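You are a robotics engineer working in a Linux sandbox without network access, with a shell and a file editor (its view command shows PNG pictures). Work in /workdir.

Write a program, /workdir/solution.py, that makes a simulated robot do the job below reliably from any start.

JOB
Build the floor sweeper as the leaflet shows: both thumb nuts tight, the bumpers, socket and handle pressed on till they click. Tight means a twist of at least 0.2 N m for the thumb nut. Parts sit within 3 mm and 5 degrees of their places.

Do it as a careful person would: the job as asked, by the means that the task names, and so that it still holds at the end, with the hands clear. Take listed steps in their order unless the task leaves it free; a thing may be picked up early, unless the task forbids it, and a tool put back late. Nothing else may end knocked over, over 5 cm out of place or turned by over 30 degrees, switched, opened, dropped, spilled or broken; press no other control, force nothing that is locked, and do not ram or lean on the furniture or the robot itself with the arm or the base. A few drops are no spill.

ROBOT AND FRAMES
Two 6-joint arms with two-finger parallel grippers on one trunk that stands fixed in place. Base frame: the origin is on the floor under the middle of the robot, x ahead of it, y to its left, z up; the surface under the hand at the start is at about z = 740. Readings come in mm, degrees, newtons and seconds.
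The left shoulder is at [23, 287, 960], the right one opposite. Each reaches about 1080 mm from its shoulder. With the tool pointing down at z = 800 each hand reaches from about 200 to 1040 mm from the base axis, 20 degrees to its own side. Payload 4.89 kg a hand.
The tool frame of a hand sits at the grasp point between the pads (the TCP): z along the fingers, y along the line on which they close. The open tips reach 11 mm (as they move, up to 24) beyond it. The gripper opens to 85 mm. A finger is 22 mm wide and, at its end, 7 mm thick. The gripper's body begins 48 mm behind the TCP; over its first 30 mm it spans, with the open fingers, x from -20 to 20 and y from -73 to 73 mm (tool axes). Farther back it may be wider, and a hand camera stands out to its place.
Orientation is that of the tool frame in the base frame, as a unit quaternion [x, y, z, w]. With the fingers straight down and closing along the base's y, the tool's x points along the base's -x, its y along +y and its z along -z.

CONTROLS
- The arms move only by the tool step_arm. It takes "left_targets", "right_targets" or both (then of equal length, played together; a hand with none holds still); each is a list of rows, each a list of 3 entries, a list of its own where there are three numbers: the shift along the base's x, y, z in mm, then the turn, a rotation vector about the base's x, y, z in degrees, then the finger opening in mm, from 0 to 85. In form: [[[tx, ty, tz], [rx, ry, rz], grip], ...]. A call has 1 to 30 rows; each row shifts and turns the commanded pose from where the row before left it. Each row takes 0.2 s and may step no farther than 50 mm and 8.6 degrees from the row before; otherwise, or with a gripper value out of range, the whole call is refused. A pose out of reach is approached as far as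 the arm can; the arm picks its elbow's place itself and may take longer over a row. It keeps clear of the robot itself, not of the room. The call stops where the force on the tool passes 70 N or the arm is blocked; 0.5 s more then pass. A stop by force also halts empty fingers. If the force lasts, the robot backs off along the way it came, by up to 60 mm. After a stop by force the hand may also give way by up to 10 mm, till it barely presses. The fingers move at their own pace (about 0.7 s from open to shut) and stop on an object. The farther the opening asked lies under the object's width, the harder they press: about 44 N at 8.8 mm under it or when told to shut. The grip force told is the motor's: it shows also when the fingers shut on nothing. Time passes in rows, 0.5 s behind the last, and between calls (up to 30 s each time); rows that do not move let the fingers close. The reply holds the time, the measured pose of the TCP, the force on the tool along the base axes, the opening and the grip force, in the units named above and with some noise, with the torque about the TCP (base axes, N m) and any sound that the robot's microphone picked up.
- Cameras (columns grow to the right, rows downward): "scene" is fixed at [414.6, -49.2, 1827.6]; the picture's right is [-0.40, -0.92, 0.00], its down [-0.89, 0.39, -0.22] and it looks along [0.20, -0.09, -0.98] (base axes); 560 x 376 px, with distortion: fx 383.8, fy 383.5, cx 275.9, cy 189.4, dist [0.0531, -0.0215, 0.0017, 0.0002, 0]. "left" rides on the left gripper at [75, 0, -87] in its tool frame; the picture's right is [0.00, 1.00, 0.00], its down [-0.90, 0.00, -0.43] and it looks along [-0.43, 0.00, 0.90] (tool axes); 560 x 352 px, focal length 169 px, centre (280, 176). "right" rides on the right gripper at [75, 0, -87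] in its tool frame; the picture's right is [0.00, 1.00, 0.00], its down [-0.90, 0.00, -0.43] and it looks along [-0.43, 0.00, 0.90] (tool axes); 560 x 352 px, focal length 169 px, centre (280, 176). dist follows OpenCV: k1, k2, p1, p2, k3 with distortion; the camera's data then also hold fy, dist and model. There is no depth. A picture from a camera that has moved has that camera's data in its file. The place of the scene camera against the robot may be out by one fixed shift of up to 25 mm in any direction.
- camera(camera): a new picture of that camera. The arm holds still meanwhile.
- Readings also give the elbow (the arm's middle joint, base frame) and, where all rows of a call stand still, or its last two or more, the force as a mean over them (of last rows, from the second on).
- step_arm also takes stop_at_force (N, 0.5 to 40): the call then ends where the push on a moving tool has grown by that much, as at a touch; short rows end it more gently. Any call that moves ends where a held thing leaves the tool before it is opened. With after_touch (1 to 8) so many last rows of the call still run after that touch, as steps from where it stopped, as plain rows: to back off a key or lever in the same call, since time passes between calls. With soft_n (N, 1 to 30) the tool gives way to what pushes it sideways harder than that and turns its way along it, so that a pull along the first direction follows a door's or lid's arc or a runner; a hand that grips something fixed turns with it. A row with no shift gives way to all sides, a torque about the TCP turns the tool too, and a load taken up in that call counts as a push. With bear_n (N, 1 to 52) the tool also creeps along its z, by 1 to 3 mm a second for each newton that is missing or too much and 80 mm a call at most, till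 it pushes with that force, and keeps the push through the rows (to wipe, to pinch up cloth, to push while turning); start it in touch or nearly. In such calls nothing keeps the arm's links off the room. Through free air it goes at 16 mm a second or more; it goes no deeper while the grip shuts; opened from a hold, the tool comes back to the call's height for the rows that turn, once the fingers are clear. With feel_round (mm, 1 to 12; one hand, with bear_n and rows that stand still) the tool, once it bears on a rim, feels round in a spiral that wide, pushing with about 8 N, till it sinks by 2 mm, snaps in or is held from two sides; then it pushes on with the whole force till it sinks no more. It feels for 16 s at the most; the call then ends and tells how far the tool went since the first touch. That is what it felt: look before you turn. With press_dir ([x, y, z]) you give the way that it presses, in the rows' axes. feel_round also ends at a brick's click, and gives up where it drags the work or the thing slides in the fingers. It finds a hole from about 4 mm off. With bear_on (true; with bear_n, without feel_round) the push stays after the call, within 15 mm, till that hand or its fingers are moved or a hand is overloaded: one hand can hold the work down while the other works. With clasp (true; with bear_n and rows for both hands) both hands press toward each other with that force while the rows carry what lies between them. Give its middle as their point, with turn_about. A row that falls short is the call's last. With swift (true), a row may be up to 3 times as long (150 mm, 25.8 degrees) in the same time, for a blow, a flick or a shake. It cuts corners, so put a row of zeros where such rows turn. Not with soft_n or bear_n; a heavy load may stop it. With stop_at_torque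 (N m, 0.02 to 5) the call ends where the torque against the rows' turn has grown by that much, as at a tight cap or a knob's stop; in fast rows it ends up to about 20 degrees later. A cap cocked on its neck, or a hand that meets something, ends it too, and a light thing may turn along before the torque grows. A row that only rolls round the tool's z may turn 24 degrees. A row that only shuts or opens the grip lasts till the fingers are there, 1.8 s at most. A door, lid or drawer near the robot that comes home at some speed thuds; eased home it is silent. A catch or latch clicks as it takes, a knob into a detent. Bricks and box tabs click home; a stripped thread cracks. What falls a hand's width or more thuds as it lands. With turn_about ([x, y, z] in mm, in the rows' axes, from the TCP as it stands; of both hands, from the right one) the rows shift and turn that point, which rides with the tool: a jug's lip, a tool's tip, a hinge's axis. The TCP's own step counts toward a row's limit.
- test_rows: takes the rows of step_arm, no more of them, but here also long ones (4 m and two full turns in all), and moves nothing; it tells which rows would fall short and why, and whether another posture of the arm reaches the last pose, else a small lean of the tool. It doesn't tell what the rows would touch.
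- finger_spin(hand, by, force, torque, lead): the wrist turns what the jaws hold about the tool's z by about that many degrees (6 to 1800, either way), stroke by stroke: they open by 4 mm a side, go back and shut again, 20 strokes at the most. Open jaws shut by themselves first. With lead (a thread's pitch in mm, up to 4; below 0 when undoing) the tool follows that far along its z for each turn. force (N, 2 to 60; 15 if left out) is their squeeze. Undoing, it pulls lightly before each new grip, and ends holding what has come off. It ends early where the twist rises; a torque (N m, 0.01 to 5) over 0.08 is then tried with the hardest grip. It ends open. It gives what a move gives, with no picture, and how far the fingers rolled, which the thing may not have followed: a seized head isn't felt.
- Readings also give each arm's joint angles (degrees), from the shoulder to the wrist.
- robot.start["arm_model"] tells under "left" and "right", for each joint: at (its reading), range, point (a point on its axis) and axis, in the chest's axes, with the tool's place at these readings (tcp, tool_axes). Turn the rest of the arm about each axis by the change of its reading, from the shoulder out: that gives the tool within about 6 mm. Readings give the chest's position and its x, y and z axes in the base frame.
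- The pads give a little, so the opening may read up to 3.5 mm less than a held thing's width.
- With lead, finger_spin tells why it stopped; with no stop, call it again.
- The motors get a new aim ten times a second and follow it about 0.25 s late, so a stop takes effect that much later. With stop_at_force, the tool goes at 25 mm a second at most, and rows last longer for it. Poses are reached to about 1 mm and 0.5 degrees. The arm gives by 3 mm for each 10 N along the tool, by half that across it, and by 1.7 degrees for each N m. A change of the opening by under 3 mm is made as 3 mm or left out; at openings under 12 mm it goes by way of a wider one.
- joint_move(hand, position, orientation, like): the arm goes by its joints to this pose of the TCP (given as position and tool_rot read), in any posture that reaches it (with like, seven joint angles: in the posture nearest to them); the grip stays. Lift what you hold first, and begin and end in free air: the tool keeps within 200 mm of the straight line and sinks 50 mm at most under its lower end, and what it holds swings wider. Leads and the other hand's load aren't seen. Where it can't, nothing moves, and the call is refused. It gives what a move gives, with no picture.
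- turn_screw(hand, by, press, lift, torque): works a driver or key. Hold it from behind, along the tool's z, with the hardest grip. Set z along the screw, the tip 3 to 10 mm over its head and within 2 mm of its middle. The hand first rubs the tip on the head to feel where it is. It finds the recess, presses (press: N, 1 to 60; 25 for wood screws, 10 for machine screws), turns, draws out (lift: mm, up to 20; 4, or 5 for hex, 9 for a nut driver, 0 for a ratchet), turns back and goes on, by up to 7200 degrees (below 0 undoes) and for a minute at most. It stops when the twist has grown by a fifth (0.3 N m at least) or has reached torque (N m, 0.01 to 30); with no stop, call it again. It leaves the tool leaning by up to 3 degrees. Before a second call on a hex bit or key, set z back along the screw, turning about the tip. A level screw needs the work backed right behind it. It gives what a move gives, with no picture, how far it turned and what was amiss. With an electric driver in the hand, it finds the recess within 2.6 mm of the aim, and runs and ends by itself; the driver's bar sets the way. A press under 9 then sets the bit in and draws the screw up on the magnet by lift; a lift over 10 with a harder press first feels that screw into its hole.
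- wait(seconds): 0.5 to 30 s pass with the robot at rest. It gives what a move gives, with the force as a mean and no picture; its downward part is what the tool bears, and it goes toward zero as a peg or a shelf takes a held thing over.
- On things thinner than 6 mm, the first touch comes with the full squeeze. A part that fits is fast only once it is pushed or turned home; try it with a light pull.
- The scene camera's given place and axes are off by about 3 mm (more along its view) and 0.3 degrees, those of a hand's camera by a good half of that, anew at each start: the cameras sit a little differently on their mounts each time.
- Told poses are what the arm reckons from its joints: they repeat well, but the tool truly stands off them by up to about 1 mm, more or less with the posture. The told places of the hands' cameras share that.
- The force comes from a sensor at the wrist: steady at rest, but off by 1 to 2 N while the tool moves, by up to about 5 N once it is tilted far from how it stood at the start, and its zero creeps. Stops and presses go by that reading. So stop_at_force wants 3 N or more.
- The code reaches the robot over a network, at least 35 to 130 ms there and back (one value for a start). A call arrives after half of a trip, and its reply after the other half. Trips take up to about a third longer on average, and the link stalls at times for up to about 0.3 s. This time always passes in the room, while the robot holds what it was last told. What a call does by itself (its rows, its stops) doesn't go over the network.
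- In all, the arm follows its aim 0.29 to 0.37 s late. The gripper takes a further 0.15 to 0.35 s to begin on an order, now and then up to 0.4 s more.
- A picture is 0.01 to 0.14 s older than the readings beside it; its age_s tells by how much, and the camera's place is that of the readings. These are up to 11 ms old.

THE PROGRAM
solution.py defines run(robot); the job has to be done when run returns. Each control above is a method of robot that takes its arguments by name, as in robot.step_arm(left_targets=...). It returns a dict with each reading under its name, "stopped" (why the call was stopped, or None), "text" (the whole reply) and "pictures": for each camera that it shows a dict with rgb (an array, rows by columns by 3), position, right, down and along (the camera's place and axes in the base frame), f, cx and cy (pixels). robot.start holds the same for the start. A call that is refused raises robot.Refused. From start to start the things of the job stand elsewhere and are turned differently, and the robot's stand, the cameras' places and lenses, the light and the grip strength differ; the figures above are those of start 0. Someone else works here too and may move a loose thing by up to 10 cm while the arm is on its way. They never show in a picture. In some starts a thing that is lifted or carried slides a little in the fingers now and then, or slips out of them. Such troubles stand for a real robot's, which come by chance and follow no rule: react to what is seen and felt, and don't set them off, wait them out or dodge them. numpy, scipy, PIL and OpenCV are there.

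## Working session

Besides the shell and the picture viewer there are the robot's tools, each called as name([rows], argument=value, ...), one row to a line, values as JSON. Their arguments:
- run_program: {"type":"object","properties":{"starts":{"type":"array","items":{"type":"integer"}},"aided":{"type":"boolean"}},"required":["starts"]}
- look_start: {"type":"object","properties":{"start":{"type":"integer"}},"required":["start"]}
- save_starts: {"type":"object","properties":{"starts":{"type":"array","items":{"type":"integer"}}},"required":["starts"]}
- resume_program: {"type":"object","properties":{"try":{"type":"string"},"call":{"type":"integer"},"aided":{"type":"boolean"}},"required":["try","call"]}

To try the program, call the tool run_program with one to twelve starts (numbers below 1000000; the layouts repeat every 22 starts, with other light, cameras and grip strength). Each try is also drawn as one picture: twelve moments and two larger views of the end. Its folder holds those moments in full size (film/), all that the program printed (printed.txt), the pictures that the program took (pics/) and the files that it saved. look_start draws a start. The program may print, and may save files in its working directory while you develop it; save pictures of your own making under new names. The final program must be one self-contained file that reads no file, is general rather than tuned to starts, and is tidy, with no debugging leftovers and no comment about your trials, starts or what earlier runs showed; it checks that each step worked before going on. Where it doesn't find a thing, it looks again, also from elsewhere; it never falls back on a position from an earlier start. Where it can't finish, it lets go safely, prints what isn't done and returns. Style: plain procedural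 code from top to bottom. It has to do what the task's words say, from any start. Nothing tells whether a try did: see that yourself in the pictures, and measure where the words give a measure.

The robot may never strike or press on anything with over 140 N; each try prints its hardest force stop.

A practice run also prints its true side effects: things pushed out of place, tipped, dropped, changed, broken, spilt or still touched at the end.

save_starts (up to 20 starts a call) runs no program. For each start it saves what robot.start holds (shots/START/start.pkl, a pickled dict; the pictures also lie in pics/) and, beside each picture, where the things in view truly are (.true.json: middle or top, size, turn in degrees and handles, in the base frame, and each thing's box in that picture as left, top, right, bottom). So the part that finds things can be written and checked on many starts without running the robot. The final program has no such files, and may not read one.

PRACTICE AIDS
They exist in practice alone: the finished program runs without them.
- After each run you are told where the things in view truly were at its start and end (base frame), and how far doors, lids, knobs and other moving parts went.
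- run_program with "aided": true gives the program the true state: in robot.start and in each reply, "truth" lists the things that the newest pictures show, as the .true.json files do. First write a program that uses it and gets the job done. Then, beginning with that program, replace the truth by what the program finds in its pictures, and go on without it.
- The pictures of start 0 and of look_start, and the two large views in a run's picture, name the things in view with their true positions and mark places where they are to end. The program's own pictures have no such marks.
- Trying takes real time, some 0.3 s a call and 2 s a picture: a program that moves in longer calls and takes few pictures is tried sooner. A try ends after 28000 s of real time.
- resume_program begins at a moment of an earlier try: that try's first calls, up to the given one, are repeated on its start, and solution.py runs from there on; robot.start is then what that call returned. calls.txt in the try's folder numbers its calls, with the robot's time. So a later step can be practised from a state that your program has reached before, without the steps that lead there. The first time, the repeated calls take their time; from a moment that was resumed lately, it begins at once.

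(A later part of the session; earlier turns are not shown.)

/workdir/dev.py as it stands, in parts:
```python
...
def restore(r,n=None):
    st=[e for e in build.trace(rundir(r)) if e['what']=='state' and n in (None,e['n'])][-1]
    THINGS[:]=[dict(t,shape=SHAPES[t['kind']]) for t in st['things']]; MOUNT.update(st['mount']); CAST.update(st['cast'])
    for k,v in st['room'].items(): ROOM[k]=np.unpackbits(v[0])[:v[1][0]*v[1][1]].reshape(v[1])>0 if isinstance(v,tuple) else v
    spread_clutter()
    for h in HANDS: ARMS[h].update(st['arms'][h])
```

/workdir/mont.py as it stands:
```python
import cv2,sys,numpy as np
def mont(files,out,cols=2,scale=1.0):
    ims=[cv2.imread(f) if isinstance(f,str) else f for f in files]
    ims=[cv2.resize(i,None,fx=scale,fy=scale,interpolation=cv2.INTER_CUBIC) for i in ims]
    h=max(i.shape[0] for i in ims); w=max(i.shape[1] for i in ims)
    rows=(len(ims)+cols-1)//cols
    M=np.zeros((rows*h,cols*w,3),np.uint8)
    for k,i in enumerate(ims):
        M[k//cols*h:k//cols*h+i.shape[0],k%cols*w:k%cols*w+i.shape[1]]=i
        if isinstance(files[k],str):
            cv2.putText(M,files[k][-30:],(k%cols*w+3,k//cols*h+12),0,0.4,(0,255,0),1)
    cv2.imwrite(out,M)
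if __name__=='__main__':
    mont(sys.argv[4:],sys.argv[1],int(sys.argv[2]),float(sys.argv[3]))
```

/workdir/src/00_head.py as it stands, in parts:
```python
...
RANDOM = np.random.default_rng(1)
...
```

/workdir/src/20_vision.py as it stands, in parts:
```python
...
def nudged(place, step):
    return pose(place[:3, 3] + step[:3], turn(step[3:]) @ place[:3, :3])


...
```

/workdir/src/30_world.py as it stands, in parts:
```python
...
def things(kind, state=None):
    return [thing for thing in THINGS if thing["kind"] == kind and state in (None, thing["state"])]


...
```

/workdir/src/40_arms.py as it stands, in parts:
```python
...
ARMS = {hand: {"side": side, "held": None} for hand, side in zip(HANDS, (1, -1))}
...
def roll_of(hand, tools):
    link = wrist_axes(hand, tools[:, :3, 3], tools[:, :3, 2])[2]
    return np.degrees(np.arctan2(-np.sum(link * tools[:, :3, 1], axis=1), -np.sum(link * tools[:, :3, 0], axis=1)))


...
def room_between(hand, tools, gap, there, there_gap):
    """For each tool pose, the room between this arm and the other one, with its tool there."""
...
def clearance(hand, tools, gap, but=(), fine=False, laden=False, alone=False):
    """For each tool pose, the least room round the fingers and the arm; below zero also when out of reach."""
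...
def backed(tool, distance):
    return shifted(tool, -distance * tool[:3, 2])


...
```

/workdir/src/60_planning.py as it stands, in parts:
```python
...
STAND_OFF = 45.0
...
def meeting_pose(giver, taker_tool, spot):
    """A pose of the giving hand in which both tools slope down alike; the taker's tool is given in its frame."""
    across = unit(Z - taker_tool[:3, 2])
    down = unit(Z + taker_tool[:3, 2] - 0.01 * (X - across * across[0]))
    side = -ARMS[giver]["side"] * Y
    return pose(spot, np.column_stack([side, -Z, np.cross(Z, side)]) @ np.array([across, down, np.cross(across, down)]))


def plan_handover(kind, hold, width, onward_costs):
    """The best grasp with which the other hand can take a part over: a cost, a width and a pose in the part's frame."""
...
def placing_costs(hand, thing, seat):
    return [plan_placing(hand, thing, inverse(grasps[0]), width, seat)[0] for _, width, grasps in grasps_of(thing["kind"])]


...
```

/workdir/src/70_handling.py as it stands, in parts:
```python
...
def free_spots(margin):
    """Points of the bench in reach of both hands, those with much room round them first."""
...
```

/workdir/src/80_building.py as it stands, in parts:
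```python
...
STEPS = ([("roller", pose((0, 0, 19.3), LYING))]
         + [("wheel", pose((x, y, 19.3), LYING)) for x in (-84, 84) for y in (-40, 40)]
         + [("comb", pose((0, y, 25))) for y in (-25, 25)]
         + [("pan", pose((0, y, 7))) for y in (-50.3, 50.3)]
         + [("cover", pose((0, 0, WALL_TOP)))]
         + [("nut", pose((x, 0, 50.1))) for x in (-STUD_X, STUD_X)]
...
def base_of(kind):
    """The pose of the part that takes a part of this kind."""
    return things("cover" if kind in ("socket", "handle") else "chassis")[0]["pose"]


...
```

```bash
cd /workdir; W=230 ./lg 012_start8 0 12 all | grep -v view;  W=200 ./lg 012_start8 13 31; W=200 ./lg 012_start8 32 60 all | grep -v -e view -e '{}'
```

```text
[1 1208s] . step right 23 0.00 p (534.60 -61.60 826.70) F (0.60 -0.30 0.80) T (0.05 0.11 0.04) gap 0.00 33.50 
[2 1211s] . step right 11 0.00 {'stop_at_force': 4} p (534.70 -61.60 809.10) F (0.80 0.20 1.40) T (0.00 0.10 0.03) gap 0.00 32.00 stopped in row 9 (right hand): TOUCH the tool got
[2 1211s] steady 0.44 [ 0.22 0.12 -0.97]
[3 1212s] . step right 5 0.00 {'bear_n': 20, 'bear_on': True, 'press_dir': [0, 0, -1]} p (534.70 -61.60 808.70) F (-2.50 -1.70 19.30) T (-0.09 0.26 0.04) gap 0.00 31.90 
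[4 1212s] TRUTH sweeper chassis (602.00 -19.00 768.00) 179.00 0 (248.00 150.00 57.00)
[5 1214s] . step right 3 0.00 p (534.70 -61.60 808.70) F (-2.30 -1.50 19.40) T (-0.12 0.30 0.03) gap 0.00 31.70 
[6 1215s] . step right 3 0.00 p (534.40 -61.80 840.10) F (1.10 -0.20 -0.30) T (0.07 0.16 0.02) gap 0.00 34.00 
[7 1216s] . step left 3 39 p (687.00 -20.10 851.60) F (0.20 0.10 -1.60) T (-0.03 0.04 0.01) gap 39.30 0.00 
[8 1222s] . step left 26 39 p (400.10 559.90 1090.50) F (0.20 -0.60 -1.20) T (0.06 0.02 0.01) gap 39.30 0.00 
[9 1227s] . step right 18 85.00 p (841.50 -32.20 819.90) F (0.80 0.70 1.40) T (-0.10 0.13 0.03) gap 84.80 0.00 
[11 1229s] . step right 7 85.00 p (859.00 36.30 806.90) F (0.10 -0.80 -0.10) T (0.14 0.01 0.02) gap 84.80 0.10 
[12 1229s] refind bumper [815.93 -44.18 747.06] [ 0. -0. 1.] (0.72 0.73 0.80) moved 3.26
 File "solution.py", line 1936, in devrun
 hand, seat, rise = fetch(kind, seat)
 ~~~~~^^^^^^^^^^^^
 File "solution.py", line 1702, in fetch
 hand = hand_over(hand, base_of(kind) @ seat)
 File "solution.py", line 1649, in hand_over
 raise RuntimeError("the hands have no room to meet")
RuntimeError: the hands have no room to meet

[14 1239s] take bumper [ 0.18 -0.06 -0.04 0.01 0.02 -0. ] 0.73
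[21 1247s] hold bumper [ 0.3 -0.02 0.61 0.16 -0.36 0. ] 0.48 0.70 0 True
[21 1247s] placing right 0.20 0.00
[23 1250s] hold bumper [-0.16 0.08 0.09 0.05 -0.84 -0. ] 0.62 0.63 0 False
[23 1250s] follow cover [ 1.51 1.08 0.45 -0. -0. 0.22] 0.94
[23 1250s] under [-0.41 0.15 -0.02 -0. 0. 0.26] 0.74
[26 1254s] hold bumper [-0. 0.03 0.02 -0.06 -0.19 -0. ] 0.35 0.35 0 False
[26 1254s] follow cover [-0.46 0.14 0.3 -0. -0. -0.21] 0.86
[26 1254s] under [ 0. 0. 0. 0. -0. -0.] 0.00
[30 1257s] TRUTH sweeper chassis (602.00 -19.00 768.00) 179.00 0 (248.00 150.00 57.00)
[30 1257s] TRUTH corner bumper (718.00 44.00 774.00) -51.00 0 (27.00 27.00 14.00)
[30 1257s] est [718.22 44.45 773.46]
[30 1257s] STATE over
[31 1260s] height 1.76
[32 1260s] TRUTH sweeper chassis (602.00 -19.00 768.00) 179.00 0 (248.00 150.00 57.00)
[32 1260s] TRUTH corner bumper (718.00 44.00 758.00) -51.00 0 (27.00 27.00 14.00)
[33 1262s] . step right 3 37.20 p (719.10 44.00 778.70) F (-0.60 -0.40 0.70) T (0.09 -0.09 0.01) gap 37.20 0.10 
[34 1264s] . step right 3 37.20 p (718.50 43.90 813.90) F (0.00 -0.70 -0.90) T (0.12 0.01 -0.02) gap 37.20 0.10 
[35 1264s] TRUTH sweeper chassis (602.00 -19.00 768.00) 179.00 0 (248.00 150.00 57.00)
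[35 1264s] TRUTH corner bumper (718.00 44.00 758.00) -51.00 0 (27.00 27.00 14.00)
[35 1264s] STATE laid
[36 1265s] . step right 4 0.00 p (718.60 44.70 806.90) F (0.20 0.10 1.00) T (0.02 0.03 0.01) gap 0.00 29.90 
[37 1268s] . step right 11 0.00 {'stop_at_force': 4} p (718.70 44.80 789.50) F (0.80 -0.30 1.60) T (0.08 0.10 0.02) gap 0.00 31.80 stopped in row 10 (right hand): TOUCH the tool got
[37 1268s] proud 0.59 765.46
[38 1269s] . step right 4 0 p (718.90 44.90 789.40) F (0.30 -0.40 4.10) T (0.07 0.08 0.02) gap 0.00 31.50 
[38 1269s] {'stopped': None}
[39 1269s] TRUTH sweeper chassis (602.00 -19.00 768.00) 179.00 0 (248.00 150.00 57.00)
[39 1269s] TRUTH corner bumper (718.00 44.00 758.00) -51.00 0 (27.00 27.00 14.00)
[40 1271s] . step right 4 0 p (719.00 44.50 789.30) F (-0.20 0.20 8.20) T (0.09 0.01 0.01) gap 0.00 31.90 
[40 1271s] {'stopped': None}
[41 1272s] . step right 4 0 p (719.00 44.90 789.20) F (0.50 -0.70 11.60) T (0.02 0.06 0.02) gap 0.00 32.00 
[41 1272s] {'stopped': None}
[42 1274s] . step right 4 0 p (718.90 44.80 789.20) F (0.70 -0.20 15.40) T (0.06 0.10 0.01) gap 0.00 32.00 
[42 1274s] {'stopped': None}
[43 1275s] . step right 4 0 p (719.00 44.30 788.10) F (-1.10 -1.20 17.50) T (0.02 0.03 0.01) gap 0.00 31.70 heard: snap
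[43 1275s] {'stopped': None, 'heard': 'snap'}
[44 1275s] TRUTH sweeper chassis (602.00 -19.00 768.00) 179.00 0 (248.00 150.00 57.00)
[44 1275s] TRUTH corner bumper (718.00 44.00 757.00) -51.00 0 (27.00 27.00 14.00)
[45 1277s] . step right 4 0 p (719.00 44.40 788.10) F (-3.30 -3.70 22.30) T (-0.03 0.09 0.02) gap 0.00 31.60 
[45 1277s] {'stopped': None}
[46 1278s] . step right 4 0 p (719.20 44.40 788.00) F (-5.70 -3.80 25.80) T (0.00 0.27 0.01) gap 0.00 32.00 
[46 1278s] {'stopped': None}
[47 1280s] . step right 4 0 p (719.20 44.60 788.00) F (-4.30 -5.10 29.60) T (0.00 0.26 0.04) gap 0.00 32.30 
[47 1280s] {'stopped': None}
[48 1281s] . step right 4 0 p (719.40 44.50 787.90) F (-3.60 -3.00 32.40) T (0.02 0.31 0.03) gap 0.00 31.70 
[48 1281s] {'stopped': None}
[49 1281s] TRUTH sweeper chassis (602.00 -19.00 769.00) 179.00 0 (248.00 150.00 57.00)
[49 1281s] TRUTH corner bumper (719.00 44.00 757.00) -52.00 0 (27.00 27.00 14.00)
[50 1283s] . step right 5 0 p (718.40 44.30 821.00) F (-0.20 0.20 -0.20) T (-0.01 -0.02 -0.01) gap 0.00 29.90 
[51 1283s] TRUTH sweeper chassis (602.00 -19.00 768.00) 179.00 0 (248.00 150.00 57.00)
[51 1283s] TRUTH corner bumper (719.00 44.00 757.00) -52.00 0 (27.00 27.00 14.00)
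[51 1283s] STATE done
[52 1290s] . step right 30 0.00 p (399.70 -559.50 1089.90) F (0.40 0.10 0.30) T (0.02 0.07 -0.01) gap 0.00 29.50 
[53 1296s] . step left 28 85.00 p (953.60 235.80 809.30) F (-0.50 0.00 -1.10) T (-0.04 -0.11 0.01) gap 84.80 0.10 
[55 1302s] . step left 25 85.00 p (926.60 171.80 795.90) F (-0.30 0.00 -1.10) T (-0.02 -0.08 0.01) gap 84.80 0.00 
[56 1302s] refind bumper [947.4 256.37 747.04] [-0. 0. 1.] (0.90 0.89 1.00) moved 1.97
[57 1318s] . step left 30 41.20 p (941.10 256.80 875.20) F (-0.20 -0.30 -1.20) T (0.00 -0.04 0.00) gap 41.60 0.10 
[58 1319s] . step left 5 41.20 p (947.70 255.90 812.40) F (-0.70 -0.40 -0.90) T (0.02 -0.11 0.02) gap 41.60 0.00 
[59 1319s] take bumper [-0.04 0.24 -0.03 -0.04 -0.03 0. ] 0.75
[60 1320s] . step left 2 41.20 p (947.50 255.80 799.20) F (-0.40 -0.50 -0.80) T (0.04 -0.05 0.02) gap 41.60 0.10 
```

```bash
cd /workdir && W=200 ./lg 012_start8 61 200 | grep -v -e '{}'; grep -A12 ERR runs/012_start8/log.txt | tail -8
```

```text
[67 1329s] hold bumper [0.23 0.03 0.37 0.02 0.46 0. ] 0.55 0.60 0 True
[67 1329s] placing left 0.17 0.00
[69 1334s] hold bumper [-0.08 0.04 -0.07 -0.05 -1.57 -0. ] 0.46 0.48 0 False
[69 1334s] follow cover [-0.46 -0.44 0.3 -0. 0. 0.26] 0.85
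[69 1334s] under [-0.3 0.16 -0.01 0. 0. 0.04] 0.79
[72 1338s] hold bumper [-0.13 0.1 -0.16 -0.21 -1.52 0. ] 0.62 0.65 0 True
[72 1338s] follow cover [-0.69 0.43 0.05 -0. 0. -0.11] 0.84
[72 1338s] under [ 0.01 -0.05 -0.02 -0. -0. 0.15] 0.77
[76 1341s] TRUTH sweeper chassis (602.00 -19.00 768.00) 179.00 0 (248.00 150.00 57.00)
[76 1341s] TRUTH corner bumper (485.00 46.00 773.00) -10.00 1 (27.00 27.00 14.00)
[76 1341s] TRUTH corner bumper (719.00 44.00 757.00) -52.00 0 (27.00 27.00 14.00)
[76 1341s] est [484.68 46.17 773.46]
[76 1341s] STATE over
[77 1343s] height 9.66
[78 1343s] TRUTH sweeper chassis (602.00 -19.00 768.00) 179.00 0 (248.00 150.00 57.00)
[78 1343s] TRUTH corner bumper (486.00 46.00 766.00) -10.00 1 (27.00 27.00 14.00)
[78 1343s] TRUTH corner bumper (718.00 44.00 757.00) -52.00 0 (27.00 27.00 14.00)
[79 1350s] height 2.47
[80 1350s] TRUTH sweeper chassis (603.00 -19.00 768.00) 179.00 0 (248.00 150.00 57.00)
[80 1350s] TRUTH corner bumper (487.00 46.00 759.00) -11.00 0 (27.00 27.00 14.00)
[80 1350s] TRUTH corner bumper (719.00 44.00 757.00) -52.00 0 (27.00 27.00 14.00)
[83 1354s] TRUTH sweeper chassis (602.00 -19.00 768.00) 180.00 0 (248.00 150.00 57.00)
[83 1354s] TRUTH corner bumper (487.00 46.00 758.00) -12.00 0 (27.00 27.00 14.00)
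[83 1354s] TRUTH corner bumper (719.00 44.00 757.00) -52.00 0 (27.00 27.00 14.00)
[83 1354s] STATE laid
[85 1358s] proud -0.81 764.76
[86 1359s] {'stopped': None}
[87 1359s] TRUTH sweeper chassis (602.00 -19.00 768.00) 180.00 0 (248.00 150.00 57.00)
[87 1359s] TRUTH corner bumper (487.00 46.00 758.00) -12.00 0 (27.00 27.00 14.00)
[87 1359s] TRUTH corner bumper (719.00 44.00 757.00) -52.00 0 (27.00 27.00 14.00)
[88 1361s] {'stopped': None}
[89 1362s] {'stopped': None}
[90 1364s] {'stopped': None}
[91 1365s] {'stopped': None}
[92 1365s] TRUTH sweeper chassis (603.00 -19.00 768.00) 180.00 0 (248.00 150.00 57.00)
[92 1365s] TRUTH corner bumper (487.00 45.00 758.00) -12.00 0 (27.00 27.00 14.00)
[92 1365s] TRUTH corner bumper (719.00 44.00 757.00) -52.00 0 (27.00 27.00 14.00)
[93 1367s] {'stopped': None}
[94 1368s] {'stopped': None, 'heard': 'snap'}
[95 1370s] {'stopped': None}
[96 1371s] {'stopped': None}
[97 1371s] TRUTH sweeper chassis (602.00 -19.00 769.00) 179.00 1 (248.00 150.00 57.00)
[97 1371s] TRUTH corner bumper (487.00 46.00 757.00) -11.00 0 (27.00 27.00 14.00)
[97 1371s] TRUTH corner bumper (719.00 43.00 759.00) -52.00 1 (27.00 27.00 14.00)
[99 1373s] TRUTH sweeper chassis (603.00 -20.00 768.00) 179.00 0 (248.00 150.00 57.00)
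[99 1373s] TRUTH corner bumper (487.00 46.00 757.00) -11.00 0 (27.00 27.00 14.00)
[99 1373s] TRUTH corner bumper (719.00 43.00 757.00) -52.00 0 (27.00 27.00 14.00)
[99 1373s] STATE done
[103 1382s] refind socket [808.5 54.31 752.19] [-0.91 -0.42 0. ] (0.83 0.84 0.88) moved 2.90
[105 1390s] take socket [ 0.41 0.12 0.03 -0.06 0.13 0.15] 0.71
[113 1399s] hold socket [-0.17 0.08 -0.07 -0. -0.08 -0.18] 0.38 0.39 0 True
[113 1399s] placing left inf None
[113 1399s] ERR Traceback (most recent call last):
[113 1399s] STATE end
                       ~~~~~^^^^^^^^^^^^
  File "solution.py", line 1702, in fetch
    hand = hand_over(hand, base_of(kind) @ seat)
  File "solution.py", line 1649, in hand_over
    raise RuntimeError("the hands have no room to meet")
RuntimeError: the hands have no room to meet

[113 1399s] STATE end
```

```bash
cd /workdir && grep 'pick option' runs/012_start8/log.txt | tail -3; cat > t14.py <<'EOF'
from dev import *
restore('012_start8'); th=things('socket')[0]; arm=ARMS['left']; arm['held']=th; giver,taker='left','right'
seat=base_of('socket')@STEPS[14][1]
pc=placing_costs(taker,th,seat); print(np.round(pc,2)); print(np.round(placing_costs(giver,th,seat),2))
c,width,grasp=plan_handover('socket',arm['hold'],arm['width'],pc); print(c,width,arm['hold'],arm['hold']@grasp,sep='\n')
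for attempt,spot in enumerate(np.repeat(free_spots(60)[:50],6,axis=0)[:8]):
    tool=meeting_pose(giver,arm['hold']@grasp,spot+Z*RANDOM.uniform(70,90+2*attempt)); tool=nudged(tool,RANDOM.normal(size=6)*min(attempt,20))
    way=np.array([backed(tool@arm['hold']@grasp,b) for b in(0,STAND_OFF)])
    print(spot,tool[:3,2],way[0][:3,2],roll_of(giver,tool[None]),roll_of(taker,way),clearance(giver,np.array([tool,backed(tool,45)]),arm['width'],laden=True,alone=True),clearance(taker,way,width+14,alone=True),room_between(taker,way,width+4,tool,arm['width']))
EOF
python3 t14.py
```

```text
[56 1302s]    pick option left 0.61 0.91 0 27.20 14 3.52 [ 0. -0. -1.]
[103 1382s]    pick option left 2.70 3.28 0 24.20 14 2.08 [-0.25 -0.09 -0.97]
[103 1382s]    pick option left 2.78 2.97 0 24.20 14 4.68 [-0.01  0.02 -1.  ]
[0.02 0.02 0.02 0.02 0.18 0.17 0.13 0.12 0.55 0.54 0.44 0.42 1.11 1.09 0.97 0.95 1.76 1.74 1.63 1.62  inf  inf  inf  inf  inf  inf  inf  inf  inf  inf  inf  inf  inf  inf  inf  inf  inf  inf  inf
  inf  inf  inf  inf  inf  inf  inf  inf  inf  inf  inf  inf  inf]
[0.02 0.02 0.02 0.02 0.18 0.17 0.13 0.12 0.56 0.54 0.45 0.43 1.11 1.09 0.97 0.95 1.76 1.74 1.64 1.62  inf  inf  inf  inf  inf  inf  inf  inf  inf  inf  inf  inf  inf  inf  inf  inf  inf  inf  inf
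  inf  inf  inf  inf  inf  inf  inf  inf  inf  inf  inf  inf  inf]
1.2405447030398653
24.2
[[ -0.     0.     1.   -12.17]
 [ -1.    -0.    -0.     0.08]
 [ -0.    -1.     0.    16.85]
 [  0.     0.     0.     1.  ]]
[[ 0.    0.   -1.   16.75]
 [ 1.   -0.    0.   -0.01]
 [ 0.   -1.   -0.   16.89]
 [ 0.    0.    0.    1.  ]]
[560. 120. 740.] [-0.   -0.71 -0.71] [-0.    0.71 -0.71] [88.94] [-29.59 -25.89] [30. 30.] [22.6 30. ] [ 0.94 18.56]
[560. 120. 740.] [ 0.01 -0.7  -0.71] [ 0.04  0.71 -0.7 ] [87.53] [-31.05 -27.48] [30. 30.] [20.24 30.  ] [ 0.94 18.56]
[560. 120. 740.] [ 0.02 -0.7  -0.72] [ 0.01  0.72 -0.7 ] [89.4] [-29.39 -25.65] [30. 30.] [19.81 30.  ] [ 0.94 18.56]
[560. 120. 740.] [-0.06 -0.78 -0.62] [ 0.05  0.62 -0.78] [79.45] [-34.5  -31.71] [30. 30.] [21.22 30.  ] [ 0.94 18.56]
[560. 120. 740.] [ 0.08 -0.67 -0.73] [ 0.08  0.74 -0.67] [89.02] [-30.33 -26.71] [21.32 30.  ] [-2.37 12.43] [ 0.94 18.56]
[560. 120. 740.] [ 0.08 -0.73 -0.68] [ 0.17  0.69 -0.71] [83.25] [-33.25 -30.45] [30. 30.] [25.39 30.  ] [ 0.94 18.56]
[580. 120. 740.] [ 0.12 -0.61 -0.78] [-0.09  0.78 -0.62] [103.86] [-15.6  -10.66] [30. 30.] [15.76 25.58] [ 0.94 18.56]
[580. 120. 740.] [-0.23 -0.77 -0.59] [-0.13  0.63 -0.77] [77.62] [-35.61 -32.36] [30. 30.] [30. 30.] [ 0.94 18.56]
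```

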